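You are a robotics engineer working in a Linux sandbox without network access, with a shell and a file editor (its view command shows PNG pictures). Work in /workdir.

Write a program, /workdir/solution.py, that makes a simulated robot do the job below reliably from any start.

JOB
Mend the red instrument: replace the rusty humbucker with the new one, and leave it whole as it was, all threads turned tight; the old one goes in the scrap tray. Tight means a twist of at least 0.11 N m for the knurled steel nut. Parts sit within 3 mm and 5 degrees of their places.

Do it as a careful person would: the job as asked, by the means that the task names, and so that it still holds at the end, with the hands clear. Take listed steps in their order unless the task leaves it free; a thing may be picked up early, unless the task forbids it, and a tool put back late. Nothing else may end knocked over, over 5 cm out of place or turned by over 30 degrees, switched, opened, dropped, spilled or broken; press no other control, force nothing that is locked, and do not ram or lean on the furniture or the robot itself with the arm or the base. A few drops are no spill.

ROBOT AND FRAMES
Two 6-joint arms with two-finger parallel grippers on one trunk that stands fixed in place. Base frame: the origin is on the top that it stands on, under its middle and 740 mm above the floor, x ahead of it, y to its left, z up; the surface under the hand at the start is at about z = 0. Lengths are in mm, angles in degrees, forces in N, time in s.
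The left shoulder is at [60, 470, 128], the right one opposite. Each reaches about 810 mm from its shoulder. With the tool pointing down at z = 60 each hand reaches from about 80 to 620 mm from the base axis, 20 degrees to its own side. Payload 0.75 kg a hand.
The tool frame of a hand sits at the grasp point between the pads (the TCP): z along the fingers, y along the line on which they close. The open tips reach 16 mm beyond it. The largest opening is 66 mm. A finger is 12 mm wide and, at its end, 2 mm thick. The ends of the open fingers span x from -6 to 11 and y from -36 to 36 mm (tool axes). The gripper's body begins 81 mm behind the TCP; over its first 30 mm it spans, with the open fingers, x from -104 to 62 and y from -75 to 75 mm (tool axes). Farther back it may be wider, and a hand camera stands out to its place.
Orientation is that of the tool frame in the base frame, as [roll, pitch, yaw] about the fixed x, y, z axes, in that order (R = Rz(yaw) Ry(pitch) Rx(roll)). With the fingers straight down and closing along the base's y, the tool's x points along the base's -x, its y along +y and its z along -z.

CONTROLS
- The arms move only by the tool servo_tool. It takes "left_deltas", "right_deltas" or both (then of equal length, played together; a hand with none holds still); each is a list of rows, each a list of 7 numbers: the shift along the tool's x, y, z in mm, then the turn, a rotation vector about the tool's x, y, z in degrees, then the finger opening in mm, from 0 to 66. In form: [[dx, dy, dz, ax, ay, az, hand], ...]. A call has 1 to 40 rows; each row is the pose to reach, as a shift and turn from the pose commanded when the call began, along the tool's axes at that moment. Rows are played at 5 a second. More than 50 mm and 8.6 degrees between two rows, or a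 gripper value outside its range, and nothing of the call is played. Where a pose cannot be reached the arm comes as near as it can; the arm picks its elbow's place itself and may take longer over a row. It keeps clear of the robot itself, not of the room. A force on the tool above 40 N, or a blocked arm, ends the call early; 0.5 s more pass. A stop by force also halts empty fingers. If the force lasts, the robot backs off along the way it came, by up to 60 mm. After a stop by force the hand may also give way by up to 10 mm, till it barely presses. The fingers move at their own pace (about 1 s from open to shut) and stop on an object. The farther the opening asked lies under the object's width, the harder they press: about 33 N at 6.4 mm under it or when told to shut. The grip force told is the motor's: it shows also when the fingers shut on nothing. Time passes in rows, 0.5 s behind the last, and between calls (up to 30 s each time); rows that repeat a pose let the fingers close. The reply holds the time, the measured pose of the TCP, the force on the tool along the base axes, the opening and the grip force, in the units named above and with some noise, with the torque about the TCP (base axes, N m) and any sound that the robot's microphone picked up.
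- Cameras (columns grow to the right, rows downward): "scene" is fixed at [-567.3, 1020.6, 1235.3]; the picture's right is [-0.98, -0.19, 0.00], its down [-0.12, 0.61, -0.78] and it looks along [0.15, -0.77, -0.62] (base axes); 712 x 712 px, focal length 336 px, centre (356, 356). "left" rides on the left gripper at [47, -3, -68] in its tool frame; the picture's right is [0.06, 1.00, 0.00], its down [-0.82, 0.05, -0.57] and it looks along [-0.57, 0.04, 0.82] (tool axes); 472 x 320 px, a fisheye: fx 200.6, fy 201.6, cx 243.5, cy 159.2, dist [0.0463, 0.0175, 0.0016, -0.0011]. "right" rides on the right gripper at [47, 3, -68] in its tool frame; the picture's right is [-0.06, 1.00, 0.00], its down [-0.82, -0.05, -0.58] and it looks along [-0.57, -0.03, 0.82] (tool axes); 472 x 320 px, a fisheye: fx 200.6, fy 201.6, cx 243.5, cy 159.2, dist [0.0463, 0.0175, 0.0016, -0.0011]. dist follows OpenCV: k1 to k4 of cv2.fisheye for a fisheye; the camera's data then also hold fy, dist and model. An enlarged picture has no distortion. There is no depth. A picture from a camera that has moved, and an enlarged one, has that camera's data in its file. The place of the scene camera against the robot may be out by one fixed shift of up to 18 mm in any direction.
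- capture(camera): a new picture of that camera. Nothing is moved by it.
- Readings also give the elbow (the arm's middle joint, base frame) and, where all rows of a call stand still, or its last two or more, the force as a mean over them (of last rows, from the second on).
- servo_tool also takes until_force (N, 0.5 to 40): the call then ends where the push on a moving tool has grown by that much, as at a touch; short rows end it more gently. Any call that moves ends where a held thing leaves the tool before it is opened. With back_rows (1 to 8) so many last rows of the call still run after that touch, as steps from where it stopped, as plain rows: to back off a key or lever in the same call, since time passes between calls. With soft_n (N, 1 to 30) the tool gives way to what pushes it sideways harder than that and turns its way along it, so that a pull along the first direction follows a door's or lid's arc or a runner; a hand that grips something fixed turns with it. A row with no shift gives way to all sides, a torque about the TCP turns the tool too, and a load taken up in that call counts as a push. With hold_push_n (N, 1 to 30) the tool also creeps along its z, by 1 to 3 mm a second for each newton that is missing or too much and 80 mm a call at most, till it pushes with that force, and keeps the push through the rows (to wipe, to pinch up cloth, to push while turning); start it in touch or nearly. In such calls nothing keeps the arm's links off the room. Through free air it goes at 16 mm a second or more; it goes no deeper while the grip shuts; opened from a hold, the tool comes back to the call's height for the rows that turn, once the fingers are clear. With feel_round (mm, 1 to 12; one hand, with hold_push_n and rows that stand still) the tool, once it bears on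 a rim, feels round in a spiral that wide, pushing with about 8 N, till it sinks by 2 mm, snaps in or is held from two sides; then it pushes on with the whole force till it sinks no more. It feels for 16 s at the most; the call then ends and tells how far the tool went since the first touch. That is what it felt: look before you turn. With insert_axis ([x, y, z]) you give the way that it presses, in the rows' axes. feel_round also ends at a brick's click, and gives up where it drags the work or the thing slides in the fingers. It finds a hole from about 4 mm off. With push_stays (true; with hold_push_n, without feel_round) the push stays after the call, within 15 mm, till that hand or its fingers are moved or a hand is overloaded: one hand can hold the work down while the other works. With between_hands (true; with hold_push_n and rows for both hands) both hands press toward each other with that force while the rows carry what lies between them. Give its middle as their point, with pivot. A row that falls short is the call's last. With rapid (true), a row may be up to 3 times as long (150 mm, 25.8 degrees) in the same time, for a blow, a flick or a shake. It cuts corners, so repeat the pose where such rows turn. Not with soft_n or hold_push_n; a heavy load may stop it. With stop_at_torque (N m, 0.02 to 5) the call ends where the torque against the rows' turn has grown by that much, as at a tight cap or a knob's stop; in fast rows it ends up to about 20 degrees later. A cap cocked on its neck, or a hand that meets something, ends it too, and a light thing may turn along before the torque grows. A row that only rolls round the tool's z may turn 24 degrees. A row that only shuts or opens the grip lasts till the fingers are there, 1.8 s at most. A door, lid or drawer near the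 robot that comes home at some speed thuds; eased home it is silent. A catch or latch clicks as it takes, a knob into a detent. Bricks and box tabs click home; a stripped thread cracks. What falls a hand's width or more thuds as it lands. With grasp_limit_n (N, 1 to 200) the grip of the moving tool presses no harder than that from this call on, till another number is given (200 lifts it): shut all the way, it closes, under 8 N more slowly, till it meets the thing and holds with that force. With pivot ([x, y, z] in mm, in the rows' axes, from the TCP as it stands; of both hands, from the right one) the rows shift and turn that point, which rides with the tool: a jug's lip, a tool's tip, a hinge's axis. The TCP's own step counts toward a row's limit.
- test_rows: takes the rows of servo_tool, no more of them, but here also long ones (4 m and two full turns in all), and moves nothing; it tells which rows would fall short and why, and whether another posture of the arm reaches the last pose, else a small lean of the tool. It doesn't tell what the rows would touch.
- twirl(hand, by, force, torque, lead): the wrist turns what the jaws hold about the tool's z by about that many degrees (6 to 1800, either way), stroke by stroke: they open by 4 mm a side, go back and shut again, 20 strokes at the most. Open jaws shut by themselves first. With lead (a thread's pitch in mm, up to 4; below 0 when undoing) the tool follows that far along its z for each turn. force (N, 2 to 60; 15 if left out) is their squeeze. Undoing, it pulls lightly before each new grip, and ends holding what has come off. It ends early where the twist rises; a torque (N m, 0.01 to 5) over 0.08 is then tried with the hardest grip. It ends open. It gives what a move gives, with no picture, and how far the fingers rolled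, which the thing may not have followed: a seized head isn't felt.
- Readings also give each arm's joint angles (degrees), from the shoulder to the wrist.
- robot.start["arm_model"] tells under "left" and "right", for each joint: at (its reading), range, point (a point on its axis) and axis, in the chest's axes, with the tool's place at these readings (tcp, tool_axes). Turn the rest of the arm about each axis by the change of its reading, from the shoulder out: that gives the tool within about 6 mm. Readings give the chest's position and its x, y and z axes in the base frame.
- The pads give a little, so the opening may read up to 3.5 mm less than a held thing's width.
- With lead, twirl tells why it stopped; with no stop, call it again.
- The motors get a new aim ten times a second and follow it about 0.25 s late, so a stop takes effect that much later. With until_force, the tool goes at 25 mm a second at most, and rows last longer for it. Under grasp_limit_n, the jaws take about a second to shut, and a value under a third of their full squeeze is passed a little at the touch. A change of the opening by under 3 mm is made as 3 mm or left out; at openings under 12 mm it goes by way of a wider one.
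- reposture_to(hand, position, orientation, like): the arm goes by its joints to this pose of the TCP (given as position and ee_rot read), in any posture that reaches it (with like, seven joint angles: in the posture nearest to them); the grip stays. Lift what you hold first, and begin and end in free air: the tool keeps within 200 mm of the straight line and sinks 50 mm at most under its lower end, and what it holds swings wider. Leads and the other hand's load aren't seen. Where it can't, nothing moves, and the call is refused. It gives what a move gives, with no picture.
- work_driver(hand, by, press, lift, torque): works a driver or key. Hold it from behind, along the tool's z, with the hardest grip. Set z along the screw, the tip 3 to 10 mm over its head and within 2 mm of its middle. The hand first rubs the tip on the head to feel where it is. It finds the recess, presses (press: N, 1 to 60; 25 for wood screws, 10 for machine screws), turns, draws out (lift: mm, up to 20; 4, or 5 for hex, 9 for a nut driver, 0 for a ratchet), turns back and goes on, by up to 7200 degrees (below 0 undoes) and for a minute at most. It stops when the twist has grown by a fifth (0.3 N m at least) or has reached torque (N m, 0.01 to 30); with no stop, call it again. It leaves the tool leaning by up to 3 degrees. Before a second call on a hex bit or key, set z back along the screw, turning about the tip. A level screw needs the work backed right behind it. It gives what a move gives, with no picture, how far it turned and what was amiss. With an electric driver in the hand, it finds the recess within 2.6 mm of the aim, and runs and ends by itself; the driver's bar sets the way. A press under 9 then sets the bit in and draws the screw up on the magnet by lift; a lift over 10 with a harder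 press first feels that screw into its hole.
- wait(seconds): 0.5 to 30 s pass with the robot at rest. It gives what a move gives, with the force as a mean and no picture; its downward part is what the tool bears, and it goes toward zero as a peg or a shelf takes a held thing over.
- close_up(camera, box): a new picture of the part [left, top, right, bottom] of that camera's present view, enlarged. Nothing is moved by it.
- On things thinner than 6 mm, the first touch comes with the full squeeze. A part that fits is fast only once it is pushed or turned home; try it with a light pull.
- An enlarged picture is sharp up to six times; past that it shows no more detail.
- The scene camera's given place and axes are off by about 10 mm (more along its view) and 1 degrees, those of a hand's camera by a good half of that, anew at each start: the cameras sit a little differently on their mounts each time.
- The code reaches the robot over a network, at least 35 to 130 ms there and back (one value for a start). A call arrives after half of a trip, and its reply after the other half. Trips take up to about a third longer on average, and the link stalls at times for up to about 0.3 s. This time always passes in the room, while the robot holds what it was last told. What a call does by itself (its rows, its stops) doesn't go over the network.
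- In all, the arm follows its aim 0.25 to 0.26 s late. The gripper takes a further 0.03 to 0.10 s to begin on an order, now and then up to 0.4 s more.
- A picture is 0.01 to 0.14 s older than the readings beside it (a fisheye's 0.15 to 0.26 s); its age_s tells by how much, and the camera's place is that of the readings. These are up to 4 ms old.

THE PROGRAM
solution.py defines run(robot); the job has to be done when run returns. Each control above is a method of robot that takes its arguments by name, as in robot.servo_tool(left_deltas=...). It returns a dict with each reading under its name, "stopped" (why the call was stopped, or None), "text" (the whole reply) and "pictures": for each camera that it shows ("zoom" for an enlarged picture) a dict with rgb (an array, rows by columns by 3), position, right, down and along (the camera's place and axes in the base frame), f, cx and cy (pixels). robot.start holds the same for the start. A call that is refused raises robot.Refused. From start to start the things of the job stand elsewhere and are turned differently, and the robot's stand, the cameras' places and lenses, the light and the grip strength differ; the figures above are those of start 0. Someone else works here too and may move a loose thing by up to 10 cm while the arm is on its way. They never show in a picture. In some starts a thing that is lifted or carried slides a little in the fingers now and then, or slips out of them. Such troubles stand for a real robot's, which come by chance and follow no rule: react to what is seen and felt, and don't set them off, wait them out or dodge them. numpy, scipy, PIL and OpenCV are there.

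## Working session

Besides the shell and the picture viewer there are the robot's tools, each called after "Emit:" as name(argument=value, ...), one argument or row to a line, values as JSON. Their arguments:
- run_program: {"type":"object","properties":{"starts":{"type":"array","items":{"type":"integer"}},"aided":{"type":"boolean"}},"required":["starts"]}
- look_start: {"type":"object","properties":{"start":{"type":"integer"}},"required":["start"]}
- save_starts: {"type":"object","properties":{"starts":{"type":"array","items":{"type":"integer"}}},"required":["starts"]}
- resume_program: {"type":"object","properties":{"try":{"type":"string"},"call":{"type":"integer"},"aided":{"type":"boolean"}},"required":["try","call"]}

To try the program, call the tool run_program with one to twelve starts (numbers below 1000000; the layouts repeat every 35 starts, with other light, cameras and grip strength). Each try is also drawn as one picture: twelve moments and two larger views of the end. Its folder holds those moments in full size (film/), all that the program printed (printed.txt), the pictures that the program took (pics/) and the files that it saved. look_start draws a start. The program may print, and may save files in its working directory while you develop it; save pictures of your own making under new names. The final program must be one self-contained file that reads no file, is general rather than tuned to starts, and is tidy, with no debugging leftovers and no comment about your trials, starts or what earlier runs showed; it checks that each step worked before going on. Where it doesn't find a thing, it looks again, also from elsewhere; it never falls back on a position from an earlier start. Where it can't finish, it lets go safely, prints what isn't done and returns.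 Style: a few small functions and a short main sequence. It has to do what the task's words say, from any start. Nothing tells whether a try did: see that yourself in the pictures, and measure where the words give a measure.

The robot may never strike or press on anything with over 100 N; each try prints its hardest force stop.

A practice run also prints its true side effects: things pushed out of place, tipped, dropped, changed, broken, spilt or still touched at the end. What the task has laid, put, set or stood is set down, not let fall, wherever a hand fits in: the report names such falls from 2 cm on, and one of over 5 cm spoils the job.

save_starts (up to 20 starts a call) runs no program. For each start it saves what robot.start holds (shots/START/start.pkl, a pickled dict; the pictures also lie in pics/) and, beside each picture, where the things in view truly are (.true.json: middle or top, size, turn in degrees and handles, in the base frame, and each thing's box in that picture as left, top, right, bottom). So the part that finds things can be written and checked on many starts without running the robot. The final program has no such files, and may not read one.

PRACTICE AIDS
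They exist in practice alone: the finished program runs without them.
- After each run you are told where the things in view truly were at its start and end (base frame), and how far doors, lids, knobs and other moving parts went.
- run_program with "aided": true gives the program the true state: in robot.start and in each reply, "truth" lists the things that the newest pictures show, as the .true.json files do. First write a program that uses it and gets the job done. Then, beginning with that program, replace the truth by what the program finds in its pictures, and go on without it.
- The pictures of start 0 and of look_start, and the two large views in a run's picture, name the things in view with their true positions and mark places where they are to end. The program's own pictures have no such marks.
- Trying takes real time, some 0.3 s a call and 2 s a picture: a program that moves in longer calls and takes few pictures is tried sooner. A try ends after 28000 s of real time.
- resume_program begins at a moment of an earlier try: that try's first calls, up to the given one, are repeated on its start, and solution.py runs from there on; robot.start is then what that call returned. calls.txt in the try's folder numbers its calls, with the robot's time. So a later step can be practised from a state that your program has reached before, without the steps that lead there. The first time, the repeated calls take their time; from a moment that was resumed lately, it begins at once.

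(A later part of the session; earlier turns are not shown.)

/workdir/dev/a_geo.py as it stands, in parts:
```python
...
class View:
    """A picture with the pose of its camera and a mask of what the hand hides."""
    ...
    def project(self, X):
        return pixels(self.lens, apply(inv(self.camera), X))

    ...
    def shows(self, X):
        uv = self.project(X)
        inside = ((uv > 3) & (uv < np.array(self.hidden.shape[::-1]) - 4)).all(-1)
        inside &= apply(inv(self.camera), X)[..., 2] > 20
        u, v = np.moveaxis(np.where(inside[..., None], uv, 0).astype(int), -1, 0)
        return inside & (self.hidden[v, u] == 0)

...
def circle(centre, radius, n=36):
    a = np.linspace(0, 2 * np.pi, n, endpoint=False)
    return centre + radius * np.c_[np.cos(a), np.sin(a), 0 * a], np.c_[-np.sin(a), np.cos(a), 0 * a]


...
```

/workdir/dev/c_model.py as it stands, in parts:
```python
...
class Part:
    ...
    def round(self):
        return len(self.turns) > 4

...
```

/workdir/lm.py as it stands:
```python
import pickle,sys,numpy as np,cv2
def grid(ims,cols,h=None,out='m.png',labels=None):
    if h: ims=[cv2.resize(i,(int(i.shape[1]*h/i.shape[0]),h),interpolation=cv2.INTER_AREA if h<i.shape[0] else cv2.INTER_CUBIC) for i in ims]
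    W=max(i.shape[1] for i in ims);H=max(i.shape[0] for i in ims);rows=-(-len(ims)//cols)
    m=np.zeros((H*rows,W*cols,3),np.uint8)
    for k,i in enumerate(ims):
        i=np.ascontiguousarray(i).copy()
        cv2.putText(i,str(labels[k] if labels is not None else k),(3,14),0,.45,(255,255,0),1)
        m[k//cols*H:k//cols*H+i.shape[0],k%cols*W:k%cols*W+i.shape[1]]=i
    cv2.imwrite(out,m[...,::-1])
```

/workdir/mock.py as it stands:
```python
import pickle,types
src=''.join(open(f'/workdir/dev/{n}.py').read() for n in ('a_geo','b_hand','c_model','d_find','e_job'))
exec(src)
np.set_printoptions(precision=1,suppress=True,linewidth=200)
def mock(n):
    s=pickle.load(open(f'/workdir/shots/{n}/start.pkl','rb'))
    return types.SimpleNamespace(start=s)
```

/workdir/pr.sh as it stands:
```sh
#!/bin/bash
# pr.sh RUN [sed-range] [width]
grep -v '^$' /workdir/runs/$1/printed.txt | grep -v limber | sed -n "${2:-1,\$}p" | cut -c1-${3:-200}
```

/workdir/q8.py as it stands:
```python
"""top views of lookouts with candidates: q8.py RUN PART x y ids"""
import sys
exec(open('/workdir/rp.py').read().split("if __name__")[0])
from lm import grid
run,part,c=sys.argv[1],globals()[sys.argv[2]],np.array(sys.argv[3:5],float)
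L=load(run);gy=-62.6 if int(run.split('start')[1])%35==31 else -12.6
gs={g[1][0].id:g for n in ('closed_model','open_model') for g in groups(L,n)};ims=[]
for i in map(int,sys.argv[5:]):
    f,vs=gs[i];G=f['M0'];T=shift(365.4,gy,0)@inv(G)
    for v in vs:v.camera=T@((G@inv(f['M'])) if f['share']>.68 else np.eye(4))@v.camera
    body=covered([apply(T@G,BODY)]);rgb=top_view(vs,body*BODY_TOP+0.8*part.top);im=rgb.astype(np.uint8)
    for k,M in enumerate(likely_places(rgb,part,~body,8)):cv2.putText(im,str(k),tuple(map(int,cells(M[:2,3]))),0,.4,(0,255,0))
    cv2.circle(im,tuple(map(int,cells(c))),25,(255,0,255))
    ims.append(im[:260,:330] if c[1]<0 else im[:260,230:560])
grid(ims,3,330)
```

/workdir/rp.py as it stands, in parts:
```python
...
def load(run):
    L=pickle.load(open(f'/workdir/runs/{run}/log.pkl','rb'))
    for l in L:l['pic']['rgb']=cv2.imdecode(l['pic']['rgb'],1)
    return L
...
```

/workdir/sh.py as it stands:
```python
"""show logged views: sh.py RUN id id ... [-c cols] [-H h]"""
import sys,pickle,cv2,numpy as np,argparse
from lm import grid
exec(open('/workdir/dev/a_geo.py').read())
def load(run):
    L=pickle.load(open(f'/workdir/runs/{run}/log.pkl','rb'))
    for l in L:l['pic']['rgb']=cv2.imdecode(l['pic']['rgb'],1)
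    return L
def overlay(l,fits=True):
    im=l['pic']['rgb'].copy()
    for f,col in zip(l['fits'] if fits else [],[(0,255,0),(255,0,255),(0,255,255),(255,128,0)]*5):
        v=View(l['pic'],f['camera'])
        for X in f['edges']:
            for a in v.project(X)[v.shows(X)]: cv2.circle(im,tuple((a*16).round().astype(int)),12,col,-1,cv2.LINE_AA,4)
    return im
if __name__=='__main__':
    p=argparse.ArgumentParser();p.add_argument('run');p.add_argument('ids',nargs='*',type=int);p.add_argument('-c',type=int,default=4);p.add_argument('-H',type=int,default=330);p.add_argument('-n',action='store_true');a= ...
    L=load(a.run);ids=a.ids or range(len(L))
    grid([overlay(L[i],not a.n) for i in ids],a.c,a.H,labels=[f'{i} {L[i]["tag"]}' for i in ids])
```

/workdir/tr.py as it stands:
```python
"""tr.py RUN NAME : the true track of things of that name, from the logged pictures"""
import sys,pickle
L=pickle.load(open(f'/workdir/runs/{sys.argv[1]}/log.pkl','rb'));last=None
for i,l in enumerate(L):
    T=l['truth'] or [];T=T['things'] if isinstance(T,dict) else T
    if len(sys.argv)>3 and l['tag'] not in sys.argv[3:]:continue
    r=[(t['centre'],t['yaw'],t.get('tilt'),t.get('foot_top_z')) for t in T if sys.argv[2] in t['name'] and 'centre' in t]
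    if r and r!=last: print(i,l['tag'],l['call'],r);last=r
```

```bash
cd /workdir && ./pr.sh 046_start1 | sed -n '/== nut2/,$p' | grep 'closed_model\|search\|Trying\|choose' | cut -c1-110 | head -12; ./pr.sh 046_start18 | sed -n '/search scrap/,$p' | grep 'closed_model\|fix'| cut -c1-120; rm -f m.png; python3 q8.py 046_start1 NUT 127 253 155 165 175; cp m.png m2.png;  python3 q8.py 046_start18 NEW 61 -158 30 70; python3 -c "
import cv2,numpy as np
a,b=cv2.imread('m.png'),cv2.imread('m2.png');cv2.imwrite('m.png',np.vstack([b,a]))"
```

```text
 > choose_grasp [200.1 224.8   0.7   0.9   2.1] [ 0.  0.  0. -0. -0.  0.] 28.0
Trying again: the nut is not where it was
   fit closed_model #[155, 156] share 0.83 d [-1.43  0.63 -1.74] [ 0.94 -0.19  0.1 ]
   fit closed_model #[155, 156] share 0.83 d [-1.46  0.61 -1.76] [ 0.94 -0.2   0.1 ]
   fit closed_model #[166, 167] share 0.00 d [-0.  0.  0.] [ 0.  0. -0.]
   fit closed_model #[166, 167] share 0.00 d [-0.  0.  0.] [ 0.  0. -0.]
 > search nut [130.2 240.    6.2   1.8   3.7]
 > choose_grasp [130.2 240.    6.2   1.8   3.7] [-0.   -0.    0.02 -0.    0.   -0.  ] 28.0
Trying again: the nut is not where it was
   fit closed_model #[172, 173] share 0.83 d [-0.09  0.1   0.11] [0.06 0.05 0.08]
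   fit closed_model #[172, 173] share 0.83 d [-0.09  0.1   0.12] [0.06 0.05 0.08]
   fit closed_model #[183, 184] share 0.00 d [-0.  0.  0.] [ 0.  0. -0.]
   fit closed_model #[13, 14] share 0.95 d [-0.08  0.26  0.3 ] [-0.05  0.14 -0.02]
 > fix True [10.67  4.28 -0.28 -3.52 -2.04  6.33]
   fit closed_model #[23, 24] share 0.00 d [0. 0. 0.] [0. 0. 0.]
   fit closed_model #[23, 24] share 0.00 d [0. 0. 0.] [0. 0. 0.]
 > fix False [10.67  4.28 -0.28 -3.52 -2.04  6.33]
   fit closed_model #[33, 34] share 0.98 d [ 1.74 -1.77  0.52] [ 0.67 -0.01  0.32]
 > fix True [ 8.93  6.06 -0.83 -4.19 -1.98  6.02]
   fit closed_model #[43, 44] share 0.98 d [0.46 1.13 1.82] [-2.03  0.07 -0.49]
 > fix True [ 8.48  4.99 -2.69 -2.16 -2.17  6.47]
   fit closed_model #[53, 54] share 0.00 d [0. 0. 0.] [0. 0. 0.]
   fit closed_model #[53, 54] share 0.00 d [0. 0. 0.] [0. 0. 0.]
 > fix False [ 8.48  4.99 -2.69 -2.16 -2.17  6.47]
   fit closed_model #[63, 64] share 1.00 d [0.26 1.74 0.9 ] [-2.68 -1.17  0.51]
 > fix True [ 8.19  3.29 -3.67  0.58 -1.14  5.93]
   fit closed_model #[73, 74] share 0.15 d [ 1.8  -2.73  0.17] [ 1.43 -2.98 -2.23]
   fit closed_model #[73, 74] share 0.86 d [ 0.56 -2.8  -4.22] [ 5.57 -0.09  0.22]
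 > fix True [ 7.65  6.49  0.26 -4.99 -0.77  5.76]Traceback (most recent call last):
  File "/workdir/q8.py", line 9, in <module>
    f,vs=gs[i];G=f['M0'];T=shift(365.4,gy,0)@inv(G)
         ~~^^^
KeyError: 165
cp: cannot stat 'm.png': No such file or directory
Traceback (most recent call last):
  File "/workdir/q8.py", line 9, in <module>
    f,vs=gs[i];G=f['M0'];T=shift(365.4,gy,0)@inv(G)
         ~~^^^
KeyError: 30
[ WARN:0@0.005] global loadsave.cpp:275 findDecoder imread_('m.png'): can't open/read file: check file path/integrity
Traceback (most recent call last):
  File "<string>", line 3, in <module>
    a,b=cv2.imread('m.png'),cv2.imread('m2.png');cv2.imwrite('m.png',np.vstack([b,a]))
                                                                     ~~~~~~~~~^^^^^^^
ValueError: all the input arrays must have same number of dimensions, but the array at index 0 has 3 dimension(s) and the array at index 1 has 2 dimension(s)
```

```bash
cd /workdir && rm -f m.png m2.png; python3 q8.py 046_start1 NUT 127 253 155 166 172; cp m.png m2.png;  python3 q8.py 046_start18 NEW 61 -158 13 23 53; python3 -c "
import cv2,numpy as np
a,b=cv2.imread('m.png'),cv2.imread('m2.png');cv2.imwrite('m.png',np.vstack([b,a]))"; ./pr.sh 046_start1 | sed -n '/== nut2/,$p' | grep 'nut_model' | awk '{s[$3]=($5>s[$3]?$5:s[$3])} END{for(k in s)print k,s[k]}' | sort | tr '\n' ' ' | cut -c1-500;  ./pr.sh 046_start18 | grep 'new_model' | awk '{print $3,$5}' | tr '\n' ' ' | cut -c1-600
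```

```text
#[153] 0.80 #[154]  #[157]  #[158]  #[159]  #[160]  #[161] 0.47 #[162] 0.59 #[163] 0.57 #[164] 0.60 #[165] 0.40 #[168]  #[169] 0.37 #[170] 0.84 #[171] 0.04 #[174]  #[175]  #[176]  #[177]  #[178] 0.57 #[179]  #[180] 0.27 #[181] 0.50 #[182] 0.68 #[185] 0.81 #[186] 0.43 #[187] 0.80 #[188] 0.44 #[189] 0.32 #[190] 0.45 #[191] 0.55 #[192] 0.56 #[193] 0.45 #[196]  #[197]  #[198]  #[199]  #[200]  #[201]  #[202]  #[203]  #[204] 0.37 #[207]  #[208]  #[209] 0.65 #[210] 0.40 #[211] 0.30 #[212] 0.56 #[213] 0
#[15] 0.04 #[16] 0.22 #[17] 0.30 #[18] 0.20 #[19] 0.19 #[20] 0.14 #[21] 0.25 #[22] 0.22 #[25] 0.25 #[26] 0.18 #[27] 0.17 #[28] 0.13 #[29] 0.06 #[30] 0.15 #[31] 0.14 #[32] 0.09 #[35] 0.27 #[36] 0.00 #[37] 0.32 #[38] 0.37 #[39] 0.40 #[40] 0.15 #[41] 0.33 #[42] 0.00 #[45] 0.13 #[46] 0.09 #[47] 0.32 #[48] 0.36 #[49] 0.32 #[50] 0.25 #[51] 0.39 #[52] 0.00 #[55] 0.18 #[56] 0.00 #[57] 0.00 #[58] 0.24 #[59] 0.00 #[60] 0.05 #[61] 0.04 #[62] 0.21 #[65] 0.00 #[66] 0.25 #[67] 0.00 #[68] 0.00 #[69] 0.06 #[70] 0.00 #[71] 0.00 #[72] 0.14 #[75] 0.26 #[76] 0.25 #[77] 0.20 #[78] 0.00 #[79] 0.08 #[80] 0.00 #[81] 
```

View /workdir/m.png

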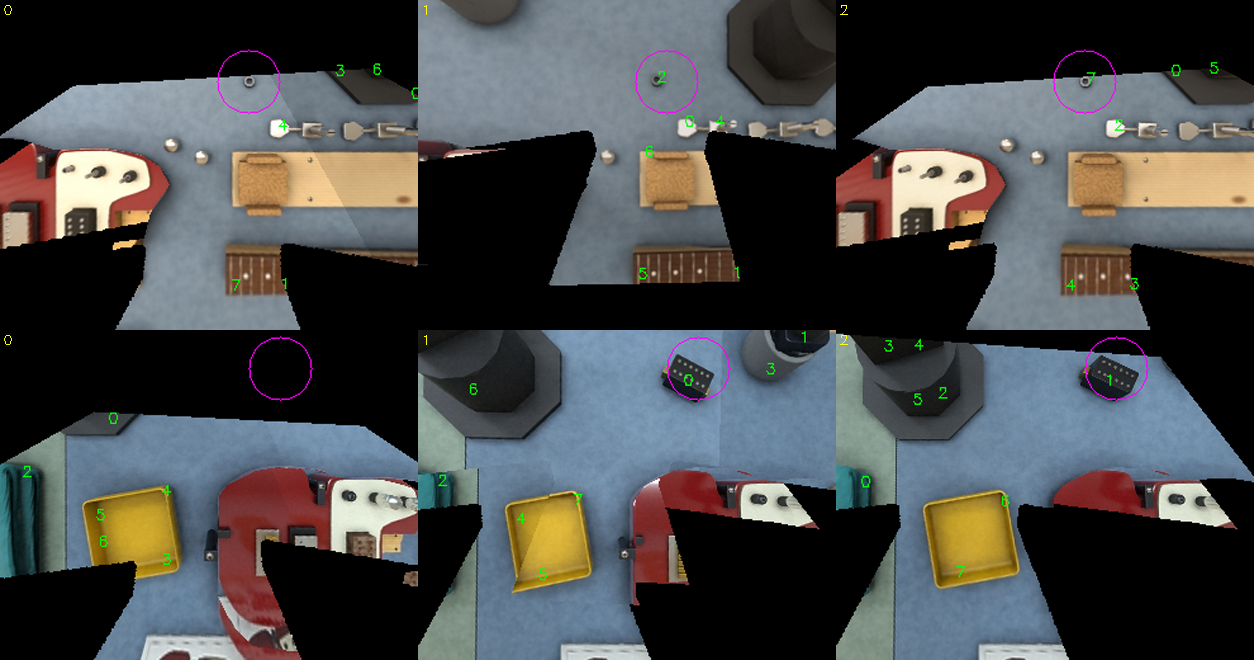

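```bash
cd /workdir && ./pr.sh 046_start1 | sed -n '/== nut2/,$p' | grep 'nut_model' | sed 's/.*#\[\([0-9]*\)\] share \([0-9.]*\).*/\1 \2/' | awk '{if($2>s[$1])s[$1]=$2} END{for(k in s)if(s[k]>.66)print k,s[k]}' | sort | tr '\n' ' '; rm -f m.png; python3 sh.py 046_start18 25 56 55 -c 4 -H 310 ; cp m.png m2.png; python3 sh.py 046_start1 170 171 185 187 -c 4 -H 310 -n;  python3 -c "
import cv2,numpy as np
a,b=cv2.imread('m.png'),cv2.imread('m2.png');cv2.imwrite('m.png',np.vstack([b,a]))"
```

```text
153 0.80 170 0.84 182 0.68 185 0.81 187 0.80 213 0.88 
```

View /workdir/m.png

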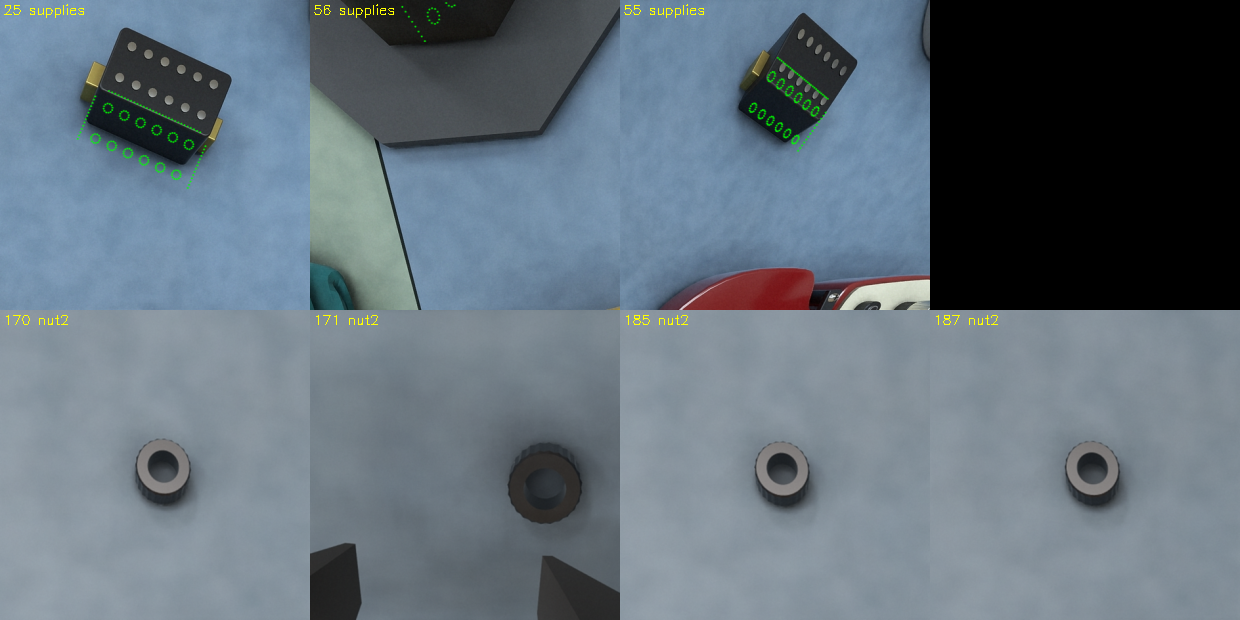

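```bash
cd /workdir && rm -f m.png; python3 - <<'E'
exec(open('/workdir/rp.py').read().split("if __name__")[0])
from lm import grid
L=load('046_start1');ims=[]
for i in (213,209,182,164):
    l=L[i];f=max(l['fits'],key=lambda f:f['share']);im=l['pic']['rgb'].copy();v=View(l['pic'],f['camera'])
    v.hidden=np.unpackbits(f['hidden'])[:v.hidden.size].reshape(v.hidden.shape);n=0
    for X in f['edges']:
        for a in v.project(X)[v.shows(X)]:cv2.circle(im,tuple((a*16).round().astype(int)),12,(0,255,0),-1,cv2.LINE_AA,4);n+=1
    ims.append(im);print(i,f['share'],n,sum(map(len,f['edges'])),round(v.lens['f']))
grid(ims,4,310)
E
```

```text
213 0.8809523809523809 84 84 285
209 0.6507936507936508 66 86 285
182 0.6785714285714286 84 84 1392
164 0.6046511627906976 86 86 1332
```

View /workdir/m.png

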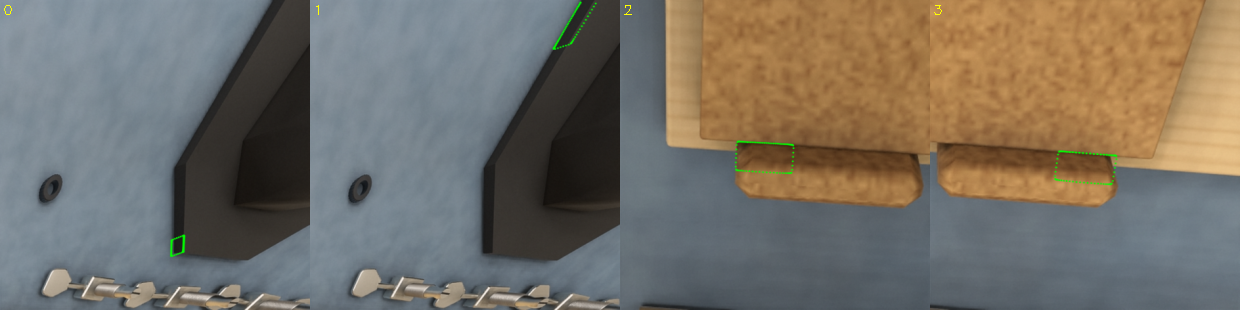

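```bash
cd /workdir && ./pr.sh 046_start31 | sed -n '/== refit/,/== nut0/p' | grep -v 'fit [a-z_]*model' | cut -c1-150 | head -48;  python3 tr.py 046_start31 'scratch' refit | cut -c1-100 | head -12
```

```text
== refit call 493
  r rise [365.4 -64.3 136. ] miss [-0.4 -0.9  2.1] [ 0.3 -0.2 -0.1] gap 48.5 c494 
  r travel [ 238.5 -181.5  170. ] miss [-0.5  0.8 -4.3] [-0.3  0.2 -0.1] gap 66.0 c495 
 > tune right sag [-0.03 -0.81 -0.42  0.03 -0.02  0.01] friction [0.13 0.62 0.4  0.12 0.24 0.18]
  r travel [ 238.5 -181.5  170. ] miss [-0.2  1.  -0.3] [-0.   0.1 -0.1] gap 66.0 c501 
 > fix True [ 4.49 -8.03 -2.31 -2.27 -0.86  3.43]
  l travel [431.1 -52.8 133.8] miss [ 1.8 -0.8  3.6] [-0.5 -0.1  0.3] gap 11.2 c505 
 > tune left sag [-0.   -1.69 -0.09  0.4  -0.17  0.13] friction [0.09 1.01 0.43 0.18 0.18 0.14]
  l travel [431.1 -52.8 119.3] miss [ 1.  -1.3 -0.6] [-0.2 -0.2 -0.1] gap 11.2 c511 
 > see_held True [ 0.47 -0.53 -0.36 -0.61  0.73  0.01]
  l feel [431.2 -52.5  97.5] miss [ 1.2  0.2 -3. ] [ 0.4 -0.1  0.3] gap 11.2 c513 
  l reach [431.  -55.2  95.9] miss [ 0.7 -0.8 -0.1] [-0.1 -0.1  0. ] gap 11.2 c514 
 > see_held True [ 0.6  -0.68 -0.64 -0.49  0.78  0.03]
  l feel [431.3 -52.6  97.4] miss [ 1.8  1.3 -0.2] [-0.1 -0.5  1.1] gap 11.2 c517 stopped in row 2 (left hand): the force on the tool changed by as mu
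Trying again: the left hand met something on its way
  l rise [429.4 -53.9 133.8] miss [-0.4  0.2  0.1] [ 0.2  0.3 -0.2] gap 11.2 c518 
  l travel [431.3 -52.6 117.4] miss [ 1.1 -0.9 -1.4] [-0.  -0.1 -0. ] gap 11.2 c519 
 > see_held True [ 0.53 -0.47 -0.19 -0.53  0.73  0.08]
  l feel [431.1 -52.4  97.7] miss [ 0.9  0.1 -2.5] [0.4 0.1 0.2] gap 11.2 c521 
  l reach [430.9 -54.3  97.2] miss [ 0.2  0.5 -3.4] [0.2 0.1 0. ] gap 11.2 c522 
  l reach [430.8 -56.   95.8] miss [-0.3  0.  -1. ] [ 0.1 -0.1 -0.2] gap 11.2 c523 
 > see_held True [ 0.67 -0.63 -0.44 -0.53  0.77 -0.01]
  l feel [431.2 -52.7  97.6] miss [0.1 2.8 0.8] [-0.3 -0.3  1.4] gap 11.2 c526 stopped in row 2 (left hand): the force on the tool changed by as much 
Trying again: the left hand met something on its way
  l rise [431.1 -55.5 133.8] miss [0.7 0.4 0.4] [ 0.4 -0.   0.2] gap 11.2 c527 
  l travel [431.2 -52.7 117.6] miss [-0.4  0.4 -2.2] [0.1 0.2 0.1] gap 11.2 c528 
 > see_held True [ 0.51 -0.61 -0.08 -0.49  0.74  0.04]
  l feel [431.2 -52.3  97.9] miss [ 0.9 -0.7  7.6] [-0.2 -0.3 -0.1] gap 11.2 c530 
  l reach [431.2 -52.3  97.9] miss [-0.3  0.6 -2.1] [ 0.2  0.1 -0. ] gap 11.2 c531 
 > see_held True [ 0.67 -0.54 -0.53 -0.53  0.73  0.  ]
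  l feel [431.2 -52.7  97.6] miss [ 0.8 -1.8  4.9] [-0.3 -0.2 -0.2] gap 11.2 c533 
  l reach [431.3 -52.3  97.8] miss [-0.4  0.3 -2.3] [ 0.1  0.2 -0.1] gap 11.2 c534 
  l reach [431.3 -52.   97.9] miss [-0.1 -0.5  5.4] [-0.1 -0.1 -0.2] gap 11.2 c535 
  l reach [431.2 -52.7  97.6] miss [ 0.1 -0.6  2.8] [ 0.   0.  -0.3] gap 11.2 c536 
  l reach [431.  -52.5  97.8] miss [-0.7  0.8 -2.7] [ 0.3  0.2 -0. ] gap 11.2 c537 
  l reach [431.  -52.3  97.6] miss [ 0.6 -0.4  4.2] [-0.1 -0.1  0. ] gap 11.2 c538 
  l reach [431.2 -52.3  97.9] miss [-0.1  0.5 -2.5] [ 0.2 -0.1 -0.3] gap 11.2 c539 
  l reach [431.2 -52.2  97.9] miss [ 0.2 -0.8  6. ] [-0.2 -0.1 -0.1] gap 11.2 c540 
  l reach [431.2 -52.7  97.6] miss [ 0.2 -0.  -1.2] [0.1 0.2 0.1] gap 11.2 c541 
 > see_held True [ 0.69 -0.21 -0.67 -0.51  0.67  0.03]
  l feel [430.8 -52.8  68.5] miss [-0.1  0.1 -3.3] [0.5 0.2 0. ] gap 11.2 c543 
  l press at [431.1 -53.8  71.1] j6 -52.5 F [2.3, -2.0, 7.0] Tz -0.07 gap 11.2 c545 
 > see_held True [ 1.23 -0.84 -1.78  0.04  1.4  -0.27]
  l grip at [431.1 -53.8  71.3] j6 -52.3 F [0.5, 0.0, -1.9] Tz 0.04 gap 22.1 c547 
  l release [431.2 -32.8 105.3] miss [ 2.1  1.7 -6.9] [0.5 0.2 0. ] gap 22.1 c548 
 > check_seated scratch plate [ 0.29 -0.2   1.21  0.56  0.03  0.04]
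== nut0 call 549
102 refit 503 [([307.0, 175.0, 118.0], -90.0, 1, [108.0, 127.0])]
104 refit 512 [([348.0, -32.0, 107.0], -90.0, 0, [98.0, 116.0])]
105 refit 515 [([349.0, -33.0, 85.0], -91.0, 1, [74.0, 95.0])]
106 refit 520 [([348.0, -32.0, 106.0], -90.0, 0, [97.0, 115.0])]
107 refit 524 [([349.0, -35.0, 85.0], -91.0, 1, [75.0, 95.0])]
108 refit 529 [([350.0, -33.0, 107.0], -90.0, 1, [97.0, 116.0])]
109 refit 532 [([349.0, -33.0, 87.0], -90.0, 1, [78.0, 96.0])]
110 refit 542 [([349.0, -33.0, 86.0], -90.0, 1, [76.0, 95.0])]
111 refit 546 [([349.0, -34.0, 59.0], -90.0, 1, [49.0, 69.0])]
112 refit 549 [([349.0, -34.0, 58.0], -90.0, 0, [50.0, 67.0])]
```

```bash
cd /workdir && ./pr.sh 046_start31 | sed -n '/== nut1/,$p' | grep -v 'fit [a-z_]*model' | grep -B9 -A4 Trying | cut -c1-150; echo;  ./pr.sh 046_start31 | grep -B7 'screw_down 0.120' | cut -c1-120;  ./pr.sh 046_start27 | grep -B7 'screw_down 0.130' | cut -c1-120; ./pr.sh 046_start27 | sed -n '/== new/,$p' | grep -v 'fit [a-z_]*model' | grep -m1 -B7 -A6 Trying | cut -c1-150
```

```text
  l roll at [269.8 -36.6  68.4] j6 -89.1 F [0.3, -0.8, -0.5] Tz 0.06 gap 16.2 c800 
  l roll at [269.8 -36.7  68.3] j6 -100.4 F [1.8, -3.6, 3.3] Tz 0.02 gap 16.2 c801 
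  l roll at [269.8 -36.8  68.3] j6 -111.8 F [2.3, -7.2, 3.7] Tz 0.04 gap 16.2 c802 
  l roll at [269.8 -36.9  68.3] j6 -123.1 F [0.3, -2.7, 0.4] Tz 0.03 gap 16.2 c803 
  l roll at [269.7 -36.9  68.2] j6 -134.7 F [-1.2, 0.5, 0.4] Tz 0.0 gap 16.2 c804 
  l roll at [269.8 -37.   68.2] j6 -146.2 F [-0.4, -1.1, -0.3] Tz 0.01 gap 15.8 c805 
  l roll at [269.5 -37.4  68.4] j6 -157.6 F [-0.2, -0.1, 0.4] Tz 0.01 gap 15.8 c806 
  l roll at [269.4 -37.4  68.4] j6 -169.1 F [-0.4, -1.5, 0.1] Tz 0.01 gap 15.8 c807 
  l grip at [269.8 -37.7  68.4] j6 -169.3 F [1.0, -3.5, 1.0] Tz -0.02 gap 28.1 c808 
Trying again: the left hand met something on its way
  l grip at [277.9 -15.   68.6] j6 9.4 F [1.2, -3.4, 0.5] Tz 0.02 gap 37.6 c811 
  l release [277.6 -16.6 108.6] miss [ 0.2 -1.9  9.1] [-0.9 -0.5 -0.1] gap 37.6 c812 
  l rise [277.4 -14.7 136. ] miss [-0.5 -0.2  0.1] [-0.  -0.   0.1] gap 37.6 c813 
  l travel [268.5  80.  200. ] miss [ 1.4 -0.6 -3.5] [ 0.3 -0.1 -0.1] gap 66.0 c814 

  l roll at [276.3  16.3  68.9] j6 -67.7 F [0.5, -1.7, 0.0] Tz 0.12 gap 15.8 c677 
  l roll at [276.5  16.3  68.9] j6 -71.0 F [0.6, -4.0, -0.5] Tz 0.1 gap 15.8 c678 
  l roll at [276.6  16.5  68.8] j6 -74.1 F [-0.2, -0.7, -0.4] Tz 0.16 gap 15.8 c679 
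  l roll at [276.8  16.6  68.8] j6 -76.7 F [1.0, -4.3, -0.4] Tz 0.12 gap 15.8 c680 
  l roll at [277.   16.6  68.8] j6 -79.6 F [-0.7, -0.4, 0.0] Tz 0.13 gap 15.8 c681 
  l roll at [277.4  16.8  68.8] j6 -82.4 F [1.7, -5.1, 0.4] Tz 0.16 gap 15.8 c682 
  l roll at [280.3  17.8  68.7] j6 -86.5 F [1.8, -0.5, -0.7] Tz -0.07 gap 14.5 c683 
 > screw_down 0.120
  l roll at [271.9 -26.5  69. ] j6 -53.7 F [0.7, -1.0, -0.4] Tz 0.16 gap 15.8 c964 
  l roll at [272.1 -26.3  69.1] j6 -56.4 F [0.7, -1.8, -0.2] Tz 0.15 gap 15.8 c965 
  l roll at [272.3 -26.2  69.1] j6 -58.9 F [-2.1, 4.0, -2.5] Tz 0.16 gap 15.8 c966 
  l roll at [272.7 -26.1  69. ] j6 -61.4 F [-0.4, 0.8, -0.2] Tz 0.14 gap 15.8 c967 
  l roll at [273.  -25.9  69.1] j6 -64.2 F [2.5, -5.7, 3.4] Tz 0.14 gap 15.8 c968 
  l roll at [273.3 -25.7  69.3] j6 -66.9 F [-0.9, 3.9, -3.6] Tz 0.14 gap 16.2 c969 
  l roll at [275.8 -23.8  69.5] j6 -70.6 F [3.1, -2.5, 0.2] Tz -0.04 gap 14.2 c970 
 > screw_down 0.130
== new call 409
 > choose_grasp [195.4  15.8  -0.2  86.2   0.1] [ 0.  0.  0.  0. -0.  0.] 46.4
  r rise [ 199.5 -311.3  136. ] miss [ 0.4 -0.6 -1. ] [-0.2  0.1  0.1] gap 48.5 c411 
  r travel [195.6  15.7 136. ] miss [1.1 0.  5.8] [ 0.4 -0.2 -0.1] gap 45.5 c412 
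Trying again: the right hand fell short of its goal
  r grip at [170.1   5.6 135.1] j6 14.5 F [-1.2, -7.9, -1.7] Tz 0.0 gap 56.4 c416 
  r travel [250. -80. 200.] miss [-0.5 -3.   2.1] [ 0.1  0.  -0.1] gap 66.0 c417 
 > tune right sag [ 0.09 -0.98 -0.35 -0.18 -0.26 -0.2 ] friction [0.18 0.67 0.39 0.12 0.29 0.14]
  r travel [250. -80. 200.] miss [ 0.  -0.7 -0.2] [-0.2  0.2 -0.2] gap 66.0 c423 
 > fix True [ 6.79  2.23 -2.47 -0.61 -0.63 -1.39]
 > search new humbucker [195.7  14.5   1.   86.5   0.9]
```

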